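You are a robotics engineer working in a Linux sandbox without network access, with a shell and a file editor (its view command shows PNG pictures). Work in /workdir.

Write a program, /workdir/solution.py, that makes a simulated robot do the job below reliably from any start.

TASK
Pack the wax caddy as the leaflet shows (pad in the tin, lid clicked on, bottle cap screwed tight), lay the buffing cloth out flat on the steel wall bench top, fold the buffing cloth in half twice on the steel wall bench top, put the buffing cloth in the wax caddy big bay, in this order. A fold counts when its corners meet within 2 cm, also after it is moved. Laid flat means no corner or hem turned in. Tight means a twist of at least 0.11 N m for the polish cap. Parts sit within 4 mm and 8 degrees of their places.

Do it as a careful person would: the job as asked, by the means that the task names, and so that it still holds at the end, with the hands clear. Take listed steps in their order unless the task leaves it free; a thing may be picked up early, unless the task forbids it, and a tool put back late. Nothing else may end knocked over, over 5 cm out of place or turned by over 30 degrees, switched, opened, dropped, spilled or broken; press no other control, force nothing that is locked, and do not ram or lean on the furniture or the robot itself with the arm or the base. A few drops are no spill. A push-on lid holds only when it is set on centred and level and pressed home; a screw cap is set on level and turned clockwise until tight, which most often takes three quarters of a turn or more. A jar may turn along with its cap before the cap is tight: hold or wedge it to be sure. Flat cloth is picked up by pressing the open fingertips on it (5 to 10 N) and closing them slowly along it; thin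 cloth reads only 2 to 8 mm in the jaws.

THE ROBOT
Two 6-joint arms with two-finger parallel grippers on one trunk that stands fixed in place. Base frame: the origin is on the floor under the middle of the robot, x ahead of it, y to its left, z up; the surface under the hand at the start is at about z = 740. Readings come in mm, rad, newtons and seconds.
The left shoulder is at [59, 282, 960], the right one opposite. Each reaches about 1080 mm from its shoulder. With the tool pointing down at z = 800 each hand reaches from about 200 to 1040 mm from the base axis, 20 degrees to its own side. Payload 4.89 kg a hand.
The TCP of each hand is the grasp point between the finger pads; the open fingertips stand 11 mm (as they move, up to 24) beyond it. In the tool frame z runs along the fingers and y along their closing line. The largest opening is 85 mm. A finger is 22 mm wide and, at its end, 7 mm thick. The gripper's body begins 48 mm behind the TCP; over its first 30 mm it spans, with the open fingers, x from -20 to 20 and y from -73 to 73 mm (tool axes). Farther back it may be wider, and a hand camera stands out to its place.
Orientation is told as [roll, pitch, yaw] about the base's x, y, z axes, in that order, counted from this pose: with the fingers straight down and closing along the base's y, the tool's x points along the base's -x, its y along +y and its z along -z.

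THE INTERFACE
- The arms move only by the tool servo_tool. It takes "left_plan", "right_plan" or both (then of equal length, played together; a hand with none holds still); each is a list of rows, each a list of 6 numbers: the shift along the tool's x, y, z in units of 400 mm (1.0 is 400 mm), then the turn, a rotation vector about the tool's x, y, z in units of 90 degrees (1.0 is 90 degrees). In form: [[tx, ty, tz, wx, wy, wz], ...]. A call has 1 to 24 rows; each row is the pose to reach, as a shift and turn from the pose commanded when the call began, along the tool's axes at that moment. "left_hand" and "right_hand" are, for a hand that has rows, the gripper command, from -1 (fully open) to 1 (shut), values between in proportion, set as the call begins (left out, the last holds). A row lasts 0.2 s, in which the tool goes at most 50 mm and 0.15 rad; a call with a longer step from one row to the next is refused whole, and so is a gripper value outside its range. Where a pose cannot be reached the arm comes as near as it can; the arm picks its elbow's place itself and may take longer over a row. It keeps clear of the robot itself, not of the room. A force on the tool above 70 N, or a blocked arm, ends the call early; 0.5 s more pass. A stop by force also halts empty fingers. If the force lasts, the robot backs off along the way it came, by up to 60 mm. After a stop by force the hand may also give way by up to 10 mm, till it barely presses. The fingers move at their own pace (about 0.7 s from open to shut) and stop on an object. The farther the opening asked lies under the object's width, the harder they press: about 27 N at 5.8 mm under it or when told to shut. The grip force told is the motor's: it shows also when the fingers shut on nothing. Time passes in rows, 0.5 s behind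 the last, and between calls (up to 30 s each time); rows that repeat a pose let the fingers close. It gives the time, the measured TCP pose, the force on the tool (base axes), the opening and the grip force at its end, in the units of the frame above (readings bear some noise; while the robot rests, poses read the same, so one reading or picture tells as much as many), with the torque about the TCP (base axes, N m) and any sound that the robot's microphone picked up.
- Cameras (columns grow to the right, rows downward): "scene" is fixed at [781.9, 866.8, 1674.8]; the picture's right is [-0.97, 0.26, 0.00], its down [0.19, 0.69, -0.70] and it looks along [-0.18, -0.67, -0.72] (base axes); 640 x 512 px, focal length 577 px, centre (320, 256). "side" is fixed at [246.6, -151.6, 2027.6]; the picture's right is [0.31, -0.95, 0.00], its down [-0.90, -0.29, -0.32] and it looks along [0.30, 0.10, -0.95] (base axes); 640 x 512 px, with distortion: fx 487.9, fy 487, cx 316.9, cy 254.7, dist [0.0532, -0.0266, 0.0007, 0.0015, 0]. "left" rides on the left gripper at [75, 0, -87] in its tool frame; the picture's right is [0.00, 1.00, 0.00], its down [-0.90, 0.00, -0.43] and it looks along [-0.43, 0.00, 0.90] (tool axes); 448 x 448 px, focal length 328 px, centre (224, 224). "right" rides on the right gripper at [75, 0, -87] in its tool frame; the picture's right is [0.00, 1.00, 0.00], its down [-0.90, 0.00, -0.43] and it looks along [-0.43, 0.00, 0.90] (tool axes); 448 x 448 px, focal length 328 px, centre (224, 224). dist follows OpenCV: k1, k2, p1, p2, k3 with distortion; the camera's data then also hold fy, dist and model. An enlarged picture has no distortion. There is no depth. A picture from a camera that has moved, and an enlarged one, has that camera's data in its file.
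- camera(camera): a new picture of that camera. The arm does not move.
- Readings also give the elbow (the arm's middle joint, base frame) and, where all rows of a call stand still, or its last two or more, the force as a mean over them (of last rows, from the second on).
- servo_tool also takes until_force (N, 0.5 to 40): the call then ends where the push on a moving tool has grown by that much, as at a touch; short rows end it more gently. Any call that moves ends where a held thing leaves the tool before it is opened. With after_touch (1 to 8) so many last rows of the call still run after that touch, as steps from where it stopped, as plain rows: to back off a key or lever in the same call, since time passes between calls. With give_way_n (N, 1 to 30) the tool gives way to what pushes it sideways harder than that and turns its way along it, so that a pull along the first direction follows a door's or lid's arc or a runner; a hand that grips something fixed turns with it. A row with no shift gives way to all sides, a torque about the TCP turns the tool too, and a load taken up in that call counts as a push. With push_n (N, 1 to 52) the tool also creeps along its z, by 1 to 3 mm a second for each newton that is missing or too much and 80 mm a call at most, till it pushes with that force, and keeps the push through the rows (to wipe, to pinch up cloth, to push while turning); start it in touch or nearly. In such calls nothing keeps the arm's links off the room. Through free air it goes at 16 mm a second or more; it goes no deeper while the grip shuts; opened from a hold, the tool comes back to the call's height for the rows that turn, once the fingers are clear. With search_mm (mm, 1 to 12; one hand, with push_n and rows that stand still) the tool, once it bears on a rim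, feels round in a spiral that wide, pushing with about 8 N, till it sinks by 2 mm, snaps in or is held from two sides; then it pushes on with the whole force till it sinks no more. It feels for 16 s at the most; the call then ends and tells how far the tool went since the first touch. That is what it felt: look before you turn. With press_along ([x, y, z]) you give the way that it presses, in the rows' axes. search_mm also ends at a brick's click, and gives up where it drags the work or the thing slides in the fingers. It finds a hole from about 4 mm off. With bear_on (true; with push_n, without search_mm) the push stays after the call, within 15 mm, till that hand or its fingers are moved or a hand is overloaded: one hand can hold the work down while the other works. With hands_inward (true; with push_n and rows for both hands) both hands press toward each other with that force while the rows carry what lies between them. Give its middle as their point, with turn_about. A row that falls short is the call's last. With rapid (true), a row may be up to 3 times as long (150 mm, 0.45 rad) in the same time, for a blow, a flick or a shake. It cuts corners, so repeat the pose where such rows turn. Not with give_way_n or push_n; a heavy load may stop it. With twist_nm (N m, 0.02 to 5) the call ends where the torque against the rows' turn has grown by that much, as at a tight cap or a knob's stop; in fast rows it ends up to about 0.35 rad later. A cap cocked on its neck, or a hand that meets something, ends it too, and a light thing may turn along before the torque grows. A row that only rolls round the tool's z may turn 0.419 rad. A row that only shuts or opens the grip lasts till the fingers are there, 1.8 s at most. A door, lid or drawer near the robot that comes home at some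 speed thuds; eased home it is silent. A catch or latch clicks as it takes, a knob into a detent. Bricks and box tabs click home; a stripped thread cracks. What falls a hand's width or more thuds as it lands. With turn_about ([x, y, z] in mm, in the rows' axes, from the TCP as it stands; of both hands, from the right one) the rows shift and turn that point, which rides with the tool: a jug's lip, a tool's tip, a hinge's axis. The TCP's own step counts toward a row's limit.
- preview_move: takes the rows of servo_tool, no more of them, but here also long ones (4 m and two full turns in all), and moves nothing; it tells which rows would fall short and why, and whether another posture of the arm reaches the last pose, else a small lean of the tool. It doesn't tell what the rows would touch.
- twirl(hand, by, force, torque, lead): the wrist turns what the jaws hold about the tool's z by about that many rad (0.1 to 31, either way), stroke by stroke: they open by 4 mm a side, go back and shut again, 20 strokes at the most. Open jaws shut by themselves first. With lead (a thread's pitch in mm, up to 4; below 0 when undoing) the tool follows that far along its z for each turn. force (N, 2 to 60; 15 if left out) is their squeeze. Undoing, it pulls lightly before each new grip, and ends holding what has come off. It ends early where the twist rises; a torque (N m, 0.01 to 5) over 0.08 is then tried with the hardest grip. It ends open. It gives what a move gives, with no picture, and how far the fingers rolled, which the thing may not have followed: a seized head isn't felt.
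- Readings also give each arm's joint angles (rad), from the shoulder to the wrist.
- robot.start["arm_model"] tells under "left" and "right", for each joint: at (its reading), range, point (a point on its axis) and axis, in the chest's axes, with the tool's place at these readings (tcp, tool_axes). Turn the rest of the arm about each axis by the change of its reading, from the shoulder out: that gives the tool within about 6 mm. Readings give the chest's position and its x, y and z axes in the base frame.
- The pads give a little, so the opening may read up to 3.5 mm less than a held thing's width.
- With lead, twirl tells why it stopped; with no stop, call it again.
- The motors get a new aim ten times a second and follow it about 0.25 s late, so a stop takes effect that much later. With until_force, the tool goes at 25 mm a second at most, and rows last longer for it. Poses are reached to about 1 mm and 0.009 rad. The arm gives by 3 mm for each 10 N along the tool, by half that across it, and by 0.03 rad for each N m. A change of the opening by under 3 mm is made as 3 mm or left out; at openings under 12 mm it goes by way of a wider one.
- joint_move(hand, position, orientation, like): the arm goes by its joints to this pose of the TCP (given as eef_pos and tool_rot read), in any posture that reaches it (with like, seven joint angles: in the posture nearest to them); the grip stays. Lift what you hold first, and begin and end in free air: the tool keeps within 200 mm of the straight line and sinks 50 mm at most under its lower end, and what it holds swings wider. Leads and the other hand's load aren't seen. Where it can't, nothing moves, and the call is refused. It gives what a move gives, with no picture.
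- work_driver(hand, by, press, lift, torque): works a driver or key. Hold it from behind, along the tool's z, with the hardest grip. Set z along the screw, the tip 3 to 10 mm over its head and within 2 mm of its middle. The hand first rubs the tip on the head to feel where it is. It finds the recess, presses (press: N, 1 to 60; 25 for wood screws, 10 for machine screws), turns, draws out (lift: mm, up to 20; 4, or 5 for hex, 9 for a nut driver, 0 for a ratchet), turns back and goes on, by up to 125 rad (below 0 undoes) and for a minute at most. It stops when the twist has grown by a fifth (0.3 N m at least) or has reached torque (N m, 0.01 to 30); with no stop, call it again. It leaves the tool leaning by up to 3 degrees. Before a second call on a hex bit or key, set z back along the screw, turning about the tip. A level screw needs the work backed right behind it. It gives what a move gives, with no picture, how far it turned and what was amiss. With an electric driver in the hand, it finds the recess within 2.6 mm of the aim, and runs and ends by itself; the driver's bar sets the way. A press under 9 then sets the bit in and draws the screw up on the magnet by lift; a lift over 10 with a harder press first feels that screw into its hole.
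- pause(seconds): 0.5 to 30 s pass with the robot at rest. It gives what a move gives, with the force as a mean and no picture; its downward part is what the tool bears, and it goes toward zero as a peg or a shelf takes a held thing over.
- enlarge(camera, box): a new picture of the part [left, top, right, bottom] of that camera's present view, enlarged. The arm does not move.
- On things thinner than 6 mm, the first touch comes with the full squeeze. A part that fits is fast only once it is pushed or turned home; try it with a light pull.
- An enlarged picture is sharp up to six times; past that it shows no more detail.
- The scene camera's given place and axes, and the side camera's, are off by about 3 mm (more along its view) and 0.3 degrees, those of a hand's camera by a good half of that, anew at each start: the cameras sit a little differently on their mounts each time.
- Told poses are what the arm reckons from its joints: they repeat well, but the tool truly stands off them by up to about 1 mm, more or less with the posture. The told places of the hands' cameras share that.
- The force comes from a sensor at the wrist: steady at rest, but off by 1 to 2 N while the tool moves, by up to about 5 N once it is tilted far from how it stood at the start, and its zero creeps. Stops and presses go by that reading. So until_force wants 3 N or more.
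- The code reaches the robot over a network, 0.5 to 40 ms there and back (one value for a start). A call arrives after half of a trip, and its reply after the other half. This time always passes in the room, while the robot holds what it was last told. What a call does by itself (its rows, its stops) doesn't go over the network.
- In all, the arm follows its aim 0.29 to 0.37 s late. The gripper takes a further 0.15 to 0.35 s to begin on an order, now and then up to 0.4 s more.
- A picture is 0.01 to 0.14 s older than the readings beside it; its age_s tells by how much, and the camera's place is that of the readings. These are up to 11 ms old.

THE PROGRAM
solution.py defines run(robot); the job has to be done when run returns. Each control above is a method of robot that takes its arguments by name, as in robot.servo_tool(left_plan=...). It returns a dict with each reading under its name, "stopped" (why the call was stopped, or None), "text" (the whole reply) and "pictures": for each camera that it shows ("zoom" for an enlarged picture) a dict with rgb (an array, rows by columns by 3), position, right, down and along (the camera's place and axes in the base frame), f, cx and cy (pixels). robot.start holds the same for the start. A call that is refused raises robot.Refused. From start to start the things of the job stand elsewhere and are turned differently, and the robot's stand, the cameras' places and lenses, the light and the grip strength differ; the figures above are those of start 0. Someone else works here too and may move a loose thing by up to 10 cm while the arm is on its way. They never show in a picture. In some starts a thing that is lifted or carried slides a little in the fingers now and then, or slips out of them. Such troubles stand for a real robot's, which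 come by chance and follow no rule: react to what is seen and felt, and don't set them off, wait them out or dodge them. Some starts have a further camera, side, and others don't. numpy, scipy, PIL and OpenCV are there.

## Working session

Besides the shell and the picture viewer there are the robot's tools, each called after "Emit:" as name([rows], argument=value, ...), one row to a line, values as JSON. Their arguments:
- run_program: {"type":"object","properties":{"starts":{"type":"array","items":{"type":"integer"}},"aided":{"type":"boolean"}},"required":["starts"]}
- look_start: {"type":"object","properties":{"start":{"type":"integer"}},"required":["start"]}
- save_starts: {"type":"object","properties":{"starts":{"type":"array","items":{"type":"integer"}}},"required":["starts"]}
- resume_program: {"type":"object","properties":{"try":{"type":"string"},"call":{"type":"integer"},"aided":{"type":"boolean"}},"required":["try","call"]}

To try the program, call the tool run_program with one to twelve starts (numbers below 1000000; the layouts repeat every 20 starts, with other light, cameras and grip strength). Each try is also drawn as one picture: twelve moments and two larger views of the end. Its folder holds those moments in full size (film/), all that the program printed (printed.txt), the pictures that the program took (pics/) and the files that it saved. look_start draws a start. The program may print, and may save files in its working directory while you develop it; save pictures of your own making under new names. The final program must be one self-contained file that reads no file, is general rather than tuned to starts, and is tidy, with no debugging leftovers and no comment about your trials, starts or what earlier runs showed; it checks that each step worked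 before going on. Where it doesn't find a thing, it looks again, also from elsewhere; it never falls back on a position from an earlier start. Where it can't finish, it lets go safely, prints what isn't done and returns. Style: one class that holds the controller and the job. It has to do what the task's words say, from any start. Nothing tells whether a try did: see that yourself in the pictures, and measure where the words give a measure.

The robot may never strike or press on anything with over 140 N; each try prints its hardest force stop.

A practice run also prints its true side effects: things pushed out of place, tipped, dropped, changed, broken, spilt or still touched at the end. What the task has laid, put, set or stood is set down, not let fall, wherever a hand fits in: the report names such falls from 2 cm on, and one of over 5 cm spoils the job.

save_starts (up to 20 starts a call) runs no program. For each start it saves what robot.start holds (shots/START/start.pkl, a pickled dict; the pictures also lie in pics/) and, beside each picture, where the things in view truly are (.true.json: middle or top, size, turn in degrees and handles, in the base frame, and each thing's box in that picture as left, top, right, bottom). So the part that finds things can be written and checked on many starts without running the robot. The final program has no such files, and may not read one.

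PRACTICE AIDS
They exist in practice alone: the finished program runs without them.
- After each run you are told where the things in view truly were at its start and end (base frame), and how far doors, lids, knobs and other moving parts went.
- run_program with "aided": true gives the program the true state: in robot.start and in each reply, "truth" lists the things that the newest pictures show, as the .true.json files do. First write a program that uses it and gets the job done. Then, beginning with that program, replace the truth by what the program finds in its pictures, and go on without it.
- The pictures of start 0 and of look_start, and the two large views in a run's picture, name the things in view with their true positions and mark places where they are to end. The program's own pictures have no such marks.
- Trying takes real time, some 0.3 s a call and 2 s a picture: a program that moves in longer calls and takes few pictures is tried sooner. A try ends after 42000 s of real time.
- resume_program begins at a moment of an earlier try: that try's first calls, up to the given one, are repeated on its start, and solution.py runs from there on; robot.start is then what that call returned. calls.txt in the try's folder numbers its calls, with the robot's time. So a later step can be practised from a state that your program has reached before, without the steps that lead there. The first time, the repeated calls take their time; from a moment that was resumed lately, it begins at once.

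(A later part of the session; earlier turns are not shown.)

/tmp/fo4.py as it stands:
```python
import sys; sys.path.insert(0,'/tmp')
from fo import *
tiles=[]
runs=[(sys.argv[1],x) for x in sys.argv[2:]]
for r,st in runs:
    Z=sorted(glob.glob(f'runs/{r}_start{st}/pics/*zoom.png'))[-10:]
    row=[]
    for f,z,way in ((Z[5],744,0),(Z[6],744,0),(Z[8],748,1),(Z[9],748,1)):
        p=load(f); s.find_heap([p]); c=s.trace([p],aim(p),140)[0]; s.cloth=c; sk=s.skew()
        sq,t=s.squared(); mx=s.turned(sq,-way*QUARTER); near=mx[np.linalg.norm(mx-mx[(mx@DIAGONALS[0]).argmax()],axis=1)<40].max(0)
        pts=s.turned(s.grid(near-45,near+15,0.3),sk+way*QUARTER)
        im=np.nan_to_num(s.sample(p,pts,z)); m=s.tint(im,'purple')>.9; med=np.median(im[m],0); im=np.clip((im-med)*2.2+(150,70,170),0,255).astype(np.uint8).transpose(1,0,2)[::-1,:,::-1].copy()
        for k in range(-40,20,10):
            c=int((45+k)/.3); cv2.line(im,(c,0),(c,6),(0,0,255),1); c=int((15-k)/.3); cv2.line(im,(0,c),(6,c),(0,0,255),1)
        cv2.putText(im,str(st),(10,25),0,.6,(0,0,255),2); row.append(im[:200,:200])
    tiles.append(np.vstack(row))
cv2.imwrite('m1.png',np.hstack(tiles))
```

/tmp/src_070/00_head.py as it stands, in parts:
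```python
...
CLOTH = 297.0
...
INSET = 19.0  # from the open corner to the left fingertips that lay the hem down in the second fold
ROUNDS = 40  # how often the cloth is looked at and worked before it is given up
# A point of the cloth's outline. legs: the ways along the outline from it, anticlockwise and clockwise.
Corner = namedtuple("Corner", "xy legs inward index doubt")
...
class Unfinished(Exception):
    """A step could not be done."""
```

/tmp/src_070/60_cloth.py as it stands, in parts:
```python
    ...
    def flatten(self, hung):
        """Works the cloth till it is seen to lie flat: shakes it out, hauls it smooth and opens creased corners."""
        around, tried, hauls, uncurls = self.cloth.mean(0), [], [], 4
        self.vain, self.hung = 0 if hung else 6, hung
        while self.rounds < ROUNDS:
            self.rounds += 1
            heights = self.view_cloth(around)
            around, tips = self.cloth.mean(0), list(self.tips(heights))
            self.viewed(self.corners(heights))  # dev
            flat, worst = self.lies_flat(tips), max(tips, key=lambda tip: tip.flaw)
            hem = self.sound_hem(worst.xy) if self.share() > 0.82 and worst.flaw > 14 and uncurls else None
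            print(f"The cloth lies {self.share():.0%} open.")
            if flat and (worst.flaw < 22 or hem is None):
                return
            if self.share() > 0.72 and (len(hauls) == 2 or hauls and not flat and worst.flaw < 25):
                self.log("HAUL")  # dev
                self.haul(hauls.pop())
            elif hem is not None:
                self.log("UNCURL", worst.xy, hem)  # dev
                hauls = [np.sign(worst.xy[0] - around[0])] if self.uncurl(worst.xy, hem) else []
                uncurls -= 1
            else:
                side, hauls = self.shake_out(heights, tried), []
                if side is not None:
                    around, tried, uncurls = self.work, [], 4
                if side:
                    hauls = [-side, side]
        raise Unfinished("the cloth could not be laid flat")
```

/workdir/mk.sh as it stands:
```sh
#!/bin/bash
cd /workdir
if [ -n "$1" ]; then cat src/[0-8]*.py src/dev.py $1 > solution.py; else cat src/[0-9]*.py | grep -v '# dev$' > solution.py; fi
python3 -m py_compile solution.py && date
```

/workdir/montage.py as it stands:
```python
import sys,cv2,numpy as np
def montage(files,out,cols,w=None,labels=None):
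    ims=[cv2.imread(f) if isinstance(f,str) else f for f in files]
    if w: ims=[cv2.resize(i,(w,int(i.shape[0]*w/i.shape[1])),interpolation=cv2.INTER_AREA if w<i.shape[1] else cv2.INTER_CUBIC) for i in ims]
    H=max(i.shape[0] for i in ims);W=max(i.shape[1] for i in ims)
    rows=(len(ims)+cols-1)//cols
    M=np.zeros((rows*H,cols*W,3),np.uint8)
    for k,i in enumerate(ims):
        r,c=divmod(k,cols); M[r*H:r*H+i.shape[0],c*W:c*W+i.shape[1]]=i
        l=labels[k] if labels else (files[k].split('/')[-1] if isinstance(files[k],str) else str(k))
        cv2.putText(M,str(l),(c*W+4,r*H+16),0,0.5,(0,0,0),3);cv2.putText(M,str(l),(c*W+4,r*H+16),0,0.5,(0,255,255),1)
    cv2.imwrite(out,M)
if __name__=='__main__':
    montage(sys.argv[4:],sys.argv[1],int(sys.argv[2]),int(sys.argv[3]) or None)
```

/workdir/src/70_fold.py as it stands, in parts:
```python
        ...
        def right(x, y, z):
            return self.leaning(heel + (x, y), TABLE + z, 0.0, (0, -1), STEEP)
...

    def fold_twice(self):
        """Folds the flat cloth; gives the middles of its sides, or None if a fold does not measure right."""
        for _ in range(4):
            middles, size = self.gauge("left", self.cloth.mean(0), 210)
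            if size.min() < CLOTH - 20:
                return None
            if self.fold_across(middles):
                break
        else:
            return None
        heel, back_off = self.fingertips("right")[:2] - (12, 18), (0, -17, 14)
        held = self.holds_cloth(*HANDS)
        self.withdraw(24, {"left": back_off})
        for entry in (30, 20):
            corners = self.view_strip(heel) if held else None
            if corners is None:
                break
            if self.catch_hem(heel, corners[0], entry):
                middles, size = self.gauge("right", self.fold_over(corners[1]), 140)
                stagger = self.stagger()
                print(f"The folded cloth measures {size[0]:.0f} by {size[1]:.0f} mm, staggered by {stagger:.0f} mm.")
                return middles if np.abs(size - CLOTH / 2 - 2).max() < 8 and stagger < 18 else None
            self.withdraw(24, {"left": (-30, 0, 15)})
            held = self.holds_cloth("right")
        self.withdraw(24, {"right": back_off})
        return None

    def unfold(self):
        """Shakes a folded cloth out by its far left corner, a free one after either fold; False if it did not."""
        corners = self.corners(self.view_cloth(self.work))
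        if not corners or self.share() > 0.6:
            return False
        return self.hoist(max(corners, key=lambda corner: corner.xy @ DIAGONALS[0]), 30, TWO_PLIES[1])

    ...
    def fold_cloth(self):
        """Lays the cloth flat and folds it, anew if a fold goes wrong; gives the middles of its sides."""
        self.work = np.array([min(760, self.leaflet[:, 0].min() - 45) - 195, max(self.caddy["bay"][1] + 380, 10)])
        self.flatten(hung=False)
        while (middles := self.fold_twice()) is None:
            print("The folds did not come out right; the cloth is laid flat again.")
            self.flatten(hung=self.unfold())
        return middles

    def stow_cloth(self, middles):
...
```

View /workdir/m1.png

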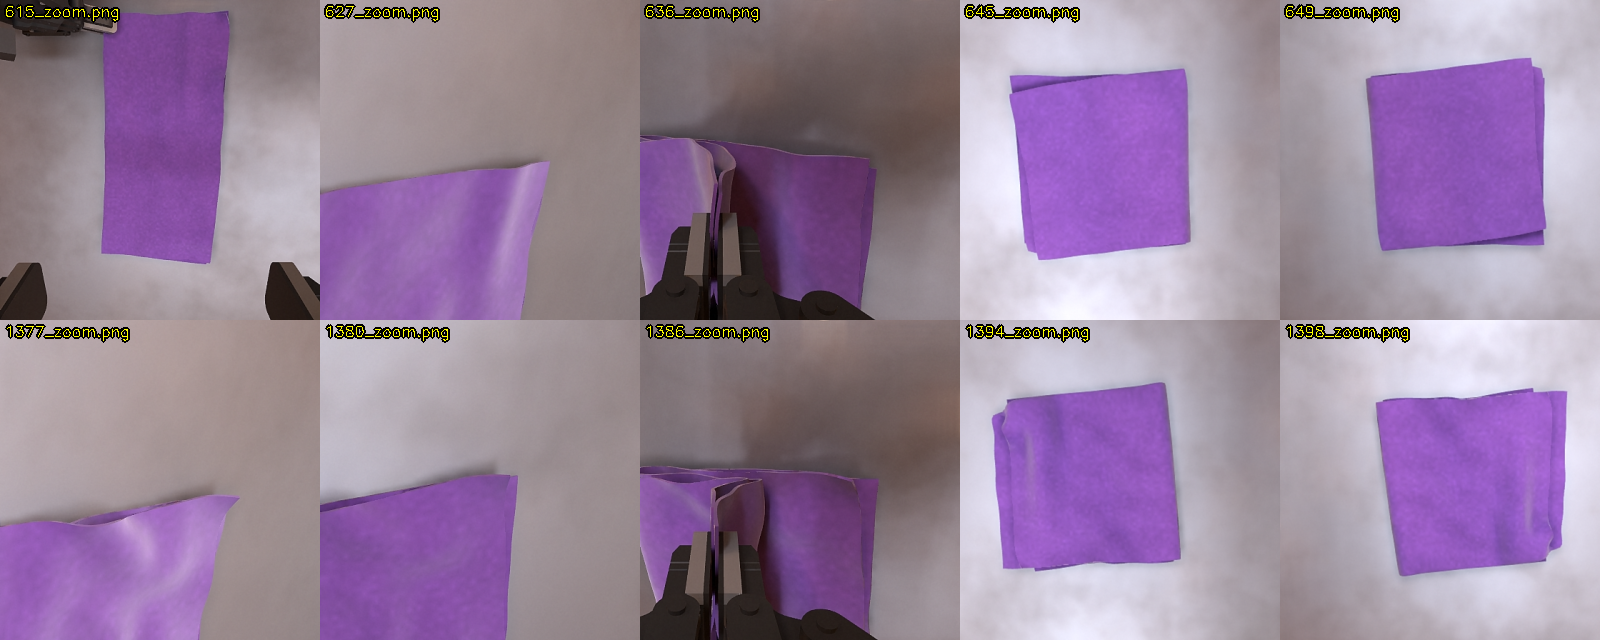

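```bash
cd /workdir && P=runs/070_start187/pics; L=$(ls $P | grep zoom.png | sort -n | awk -F_ '$1>650 && $1<1346 {if ($1-p>5) print $0; p=$1}' | sed "s#^#$P/#"); echo $L | wc -w; python3 montage.py m1.png 7 240 $L
```

```text
27
```

View /workdir/m1.png

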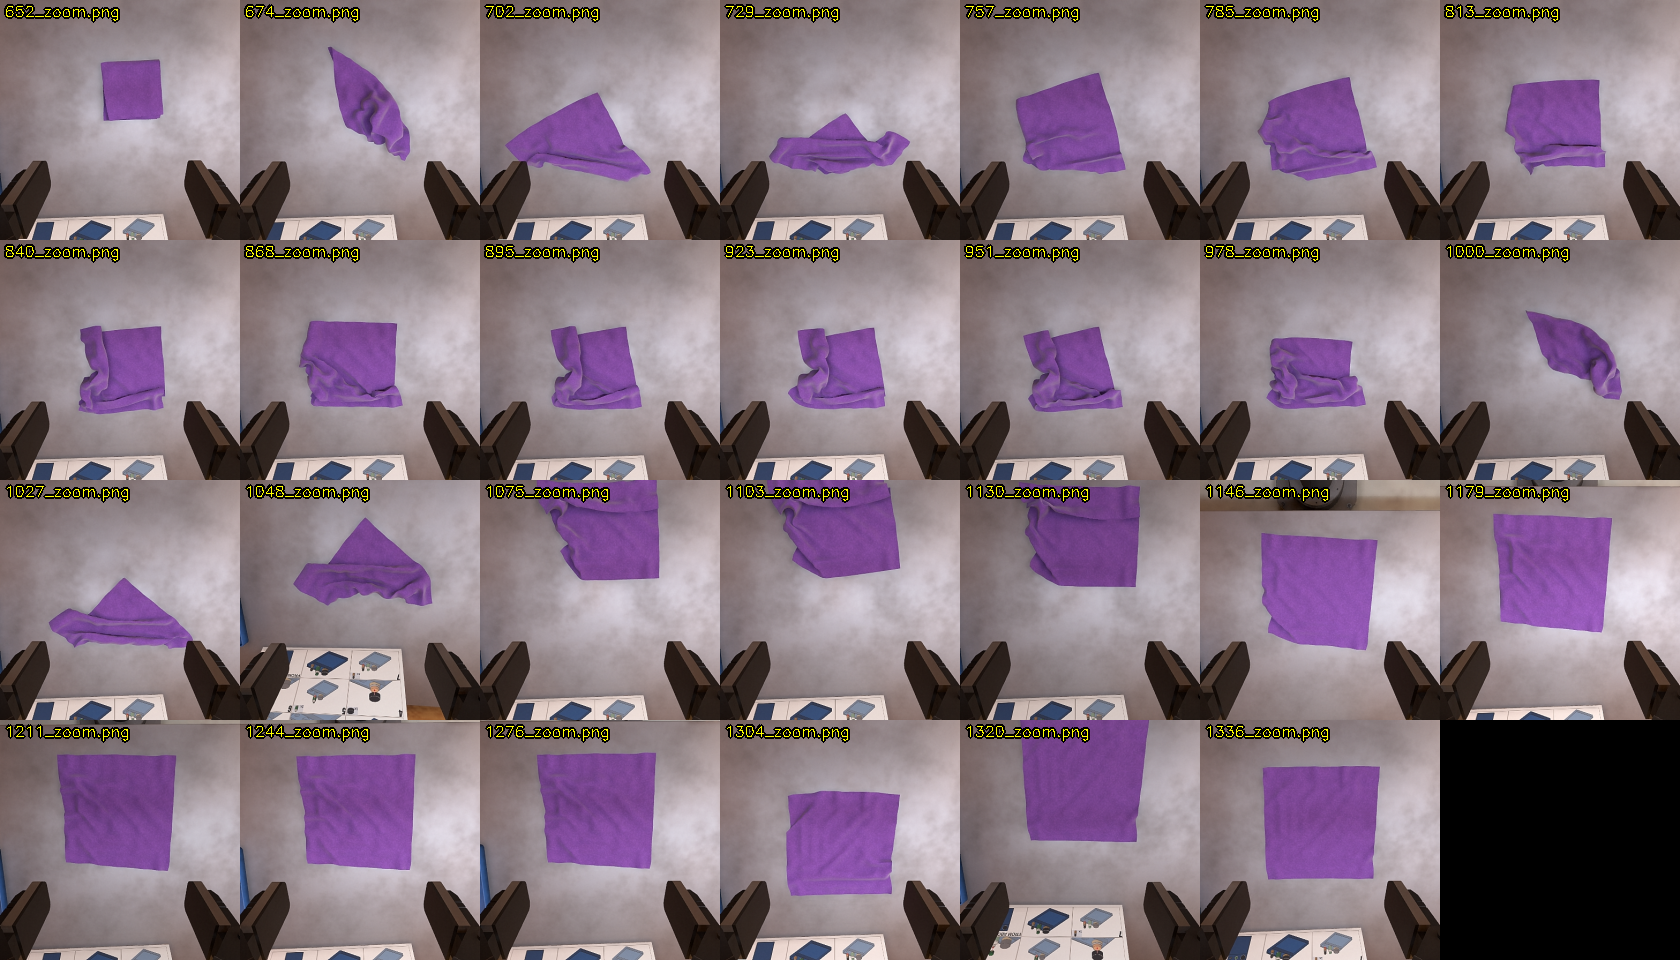

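```bash
cd /workdir && cat /tmp/fo.py | head -30; sed -i "s/Z=sorted(glob.glob(f'runs\/{r}_start{st}\/pics\/\*zoom.png'))/Z=sorted(glob.glob(f'runs\/{r}_start{st}\/pics\/*zoom.png'),key=lambda f:int(f.split('\/')[-1].split('_')[0]))/" /tmp/fo4.py; python3 /tmp/fo4.py 070 176 182 184 177 179 178 181 186
```

```text
import sys,glob,json,re,cv2,numpy as np
sys.path.insert(0,'/workdir')
from solution import *
np.set_printoptions(precision=1,suppress=True,linewidth=220)
s=WaxKitJob.__new__(WaxKitJob)
def load(f):
    d=json.load(open(f[:-4]+'.json')); p={k:np.array(d[k]) for k in('position','right','down','along','f','cx','cy')}; p['image']=cv2.imread(f)[:,:,::-1].astype(np.float32); p['d']=d; return p
def aim(p):
    h,w=p['image'].shape[:2]; r=p['along']+p['right']*(w/2-p['cx'])/p['f']+p['down']*(h/2-p['cy'])/p['f']; return (p['position']+r*(740-p['position'][2])/r[2])[:2]
def tips(p):
    # tool frame from the camera's axes
    A=np.stack([p['right'],p['down'],p['along']],1); T=np.array([[0,1,0],[-.902,0,-.431],[-.431,0,.902]]).T; R=A@T.T
    return p['position']-R@LENS+24.0*R[:,2]
if __name__=='__main__':
  for st in (153,154,155,156,159,160,161,162,163,158):
    Z=sorted(glob.glob(f'runs/058_start{st}/pics/*zoom.png'))[-10:]; out=[]
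    p=load(Z[0]); m=aim(p); far0,near0,hinge=(s.outermost(p,m+np.sign(w)*(148,74),w) for w in DIAGONALS[[0,1,3]])
    print(st,'strip far',far0,'near',near0,'hinge',hinge)
    for f in Z[1:5]:
        p=load(f); a=aim(p); print('    seen',s.outermost(p,a,DIAGONALS[0]),'tips',tips(p),'cam',p['position'])
```

View /workdir/m1.png

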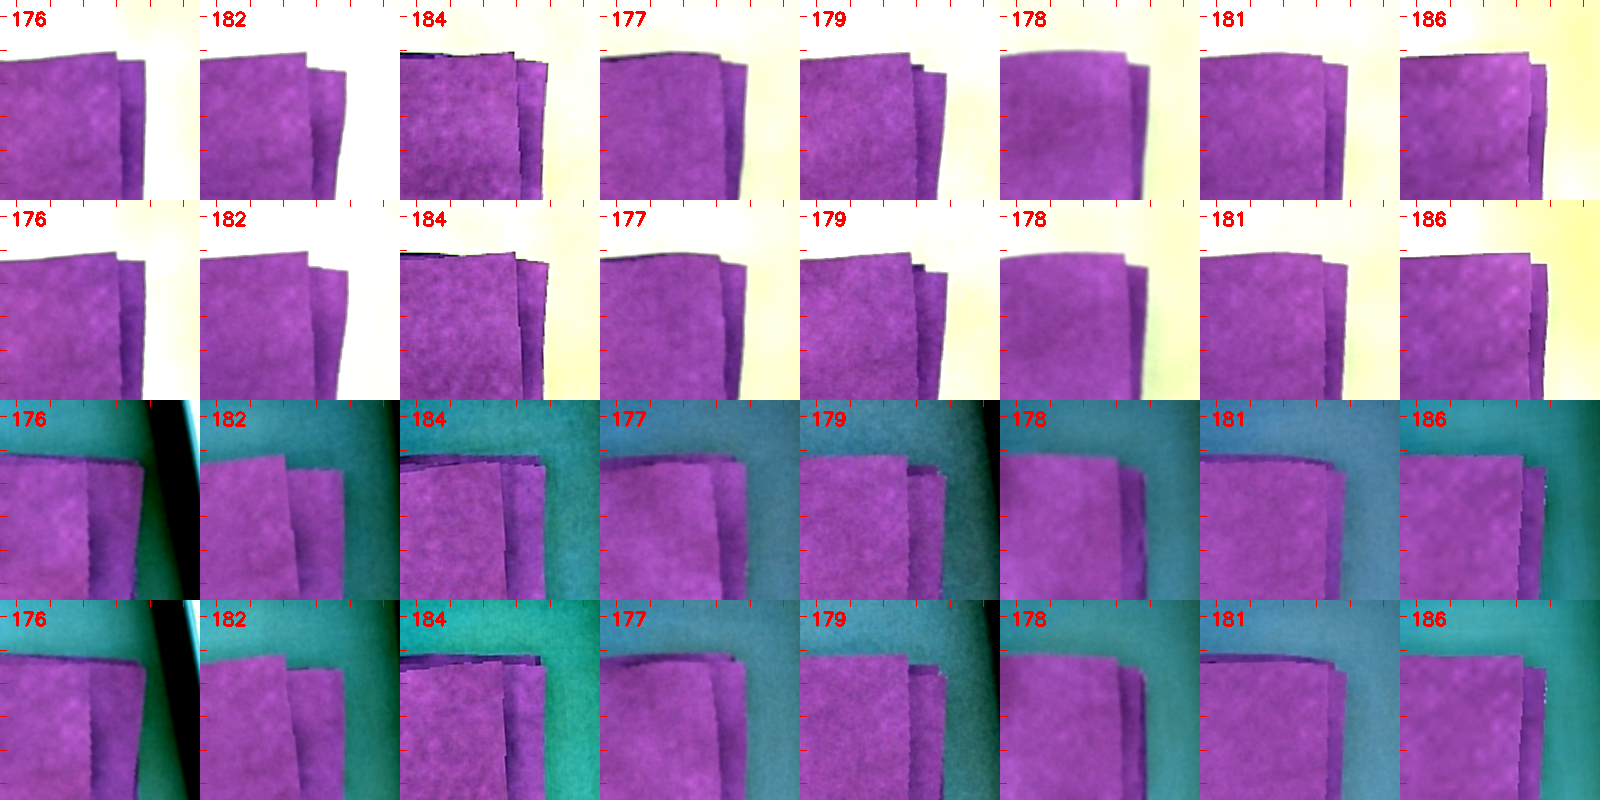

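```bash
cd /workdir && grep -n "rounds\|ROUNDS" src/[0-9]*.py && python3 - <<'E'
def sub(p,*pairs):
    s=open(p).read()
    for a,b in pairs:
        assert s.count(a)==1,(p,a,s.count(a)); s=s.replace(a,b)
    open(p,'w').write(s)
sub('src/00_head.py',("ROUNDS = 40  # how often the cloth is looked at and worked before it is given up\n",
"ROUNDS = 50  # how often the cloth is looked at and worked before laying it flat is given up\nSTAGGERS = (18, 18, 20, 20, 20)  # how far apart the folded corners may lie, for each attempt at folding\n"))
sub('src/60_cloth.py',("        while self.rounds < ROUNDS:\n            self.rounds += 1\n","        for _ in range(ROUNDS):\n"))
sub('src/70_fold.py',("    def fold_twice(self):","    def fold_twice(self, limit):"),
("                return middles if np.abs(size - CLOTH / 2 - 2).max() < 8 and stagger < 18 else None\n",
 "                square = np.all(np.abs(size - CLOTH / 2 - (2, 5)) < (8, 10))\n                return middles if square and stagger < limit else None\n"),
("""        self.flatten(hung=False)
        while (middles := self.fold_twice()) is None:
            print("The folds did not come out right; the cloth is laid flat again.")
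            self.flatten(hung=self.unfold())
        return middles
""","""        for attempt, limit in enumerate(STAGGERS):
            self.flatten(hung=attempt > 0 and self.unfold())
            middles = self.fold_twice(limit)
            if middles is not None:
                return middles
            print("The folds did not come out right.")
        raise Unfinished("the cloth could not be folded evenly")
"""))
E
sed -n 1,30p src/10_motion.py
```

```text
src/00_head.py:51:ROUNDS = 40  # how often the cloth is looked at and worked before it is given up
src/10_motion.py:14:        self.rounds = 0
src/60_cloth.py:315:        while self.rounds < ROUNDS:
src/60_cloth.py:316:            self.rounds += 1

class WaxKitJob:
    """Controller and job. A pose is [x, y, z, roll, pitch, yaw] in the base frame (mm, rad)."""

    def __init__(self, robot):
        self.robot = robot
        self.state = dict(robot.start)
        self.loose = {}
        self.packed = []
        self.caddy = {}
        self.leaflet = None
        self.cloth = None
        self.work = None
        self.rounds = 0
        self.lays = 0  # from a whole hem
        self.vain = 0  # lays in a row that left the cloth doubled
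        self.hung = False  # from a free corner
        self.lens_error = {hand: np.zeros(2) for hand in HANDS}

    # ------------------------------------------------------------------ readings

    def note(self, reply):
        self.state.update(reply)
        return reply

    def pose(self, hand):
        """The measured pose, its yaw counted within the range of the last joint."""
        roll, pitch, yaw = self.state[hand + "_tool_rot"]
        joints = self.state[hand + "_joint angles"]
        roughly = SIDE[hand] * (joints[-1] - joints[0])
```

```bash
cd /workdir && sed -i '/^        self.rounds = 0$/d' src/10_motion.py && ./mk.sh && python3 mock2.py | grep -v joint7 | tail -3; python3 mock4.py | grep -v joint7 | tail -8; awk 'length>120' solution.py | wc -l; grep -n "rounds" solution.py; cp solution.py /tmp/solution_071.py; rm -rf /tmp/src_071; cp -r src /tmp/src_071
```

```text
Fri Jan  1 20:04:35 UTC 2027
The folded cloth measures 152 by 152 mm, staggered by 0 mm.
The job is done.
mock ok 302 calls 498 s
The cloth lies 92% open.
The cloth lies 98% open.
The folded cloth measures 165 by 152 mm, staggered by 0 mm.
The folds did not come out right.
The cloth lies 98% open.
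The folded cloth measures 152 by 152 mm, staggered by 0 mm.
The job is done.
mock ok 348 calls 565 s
0
```

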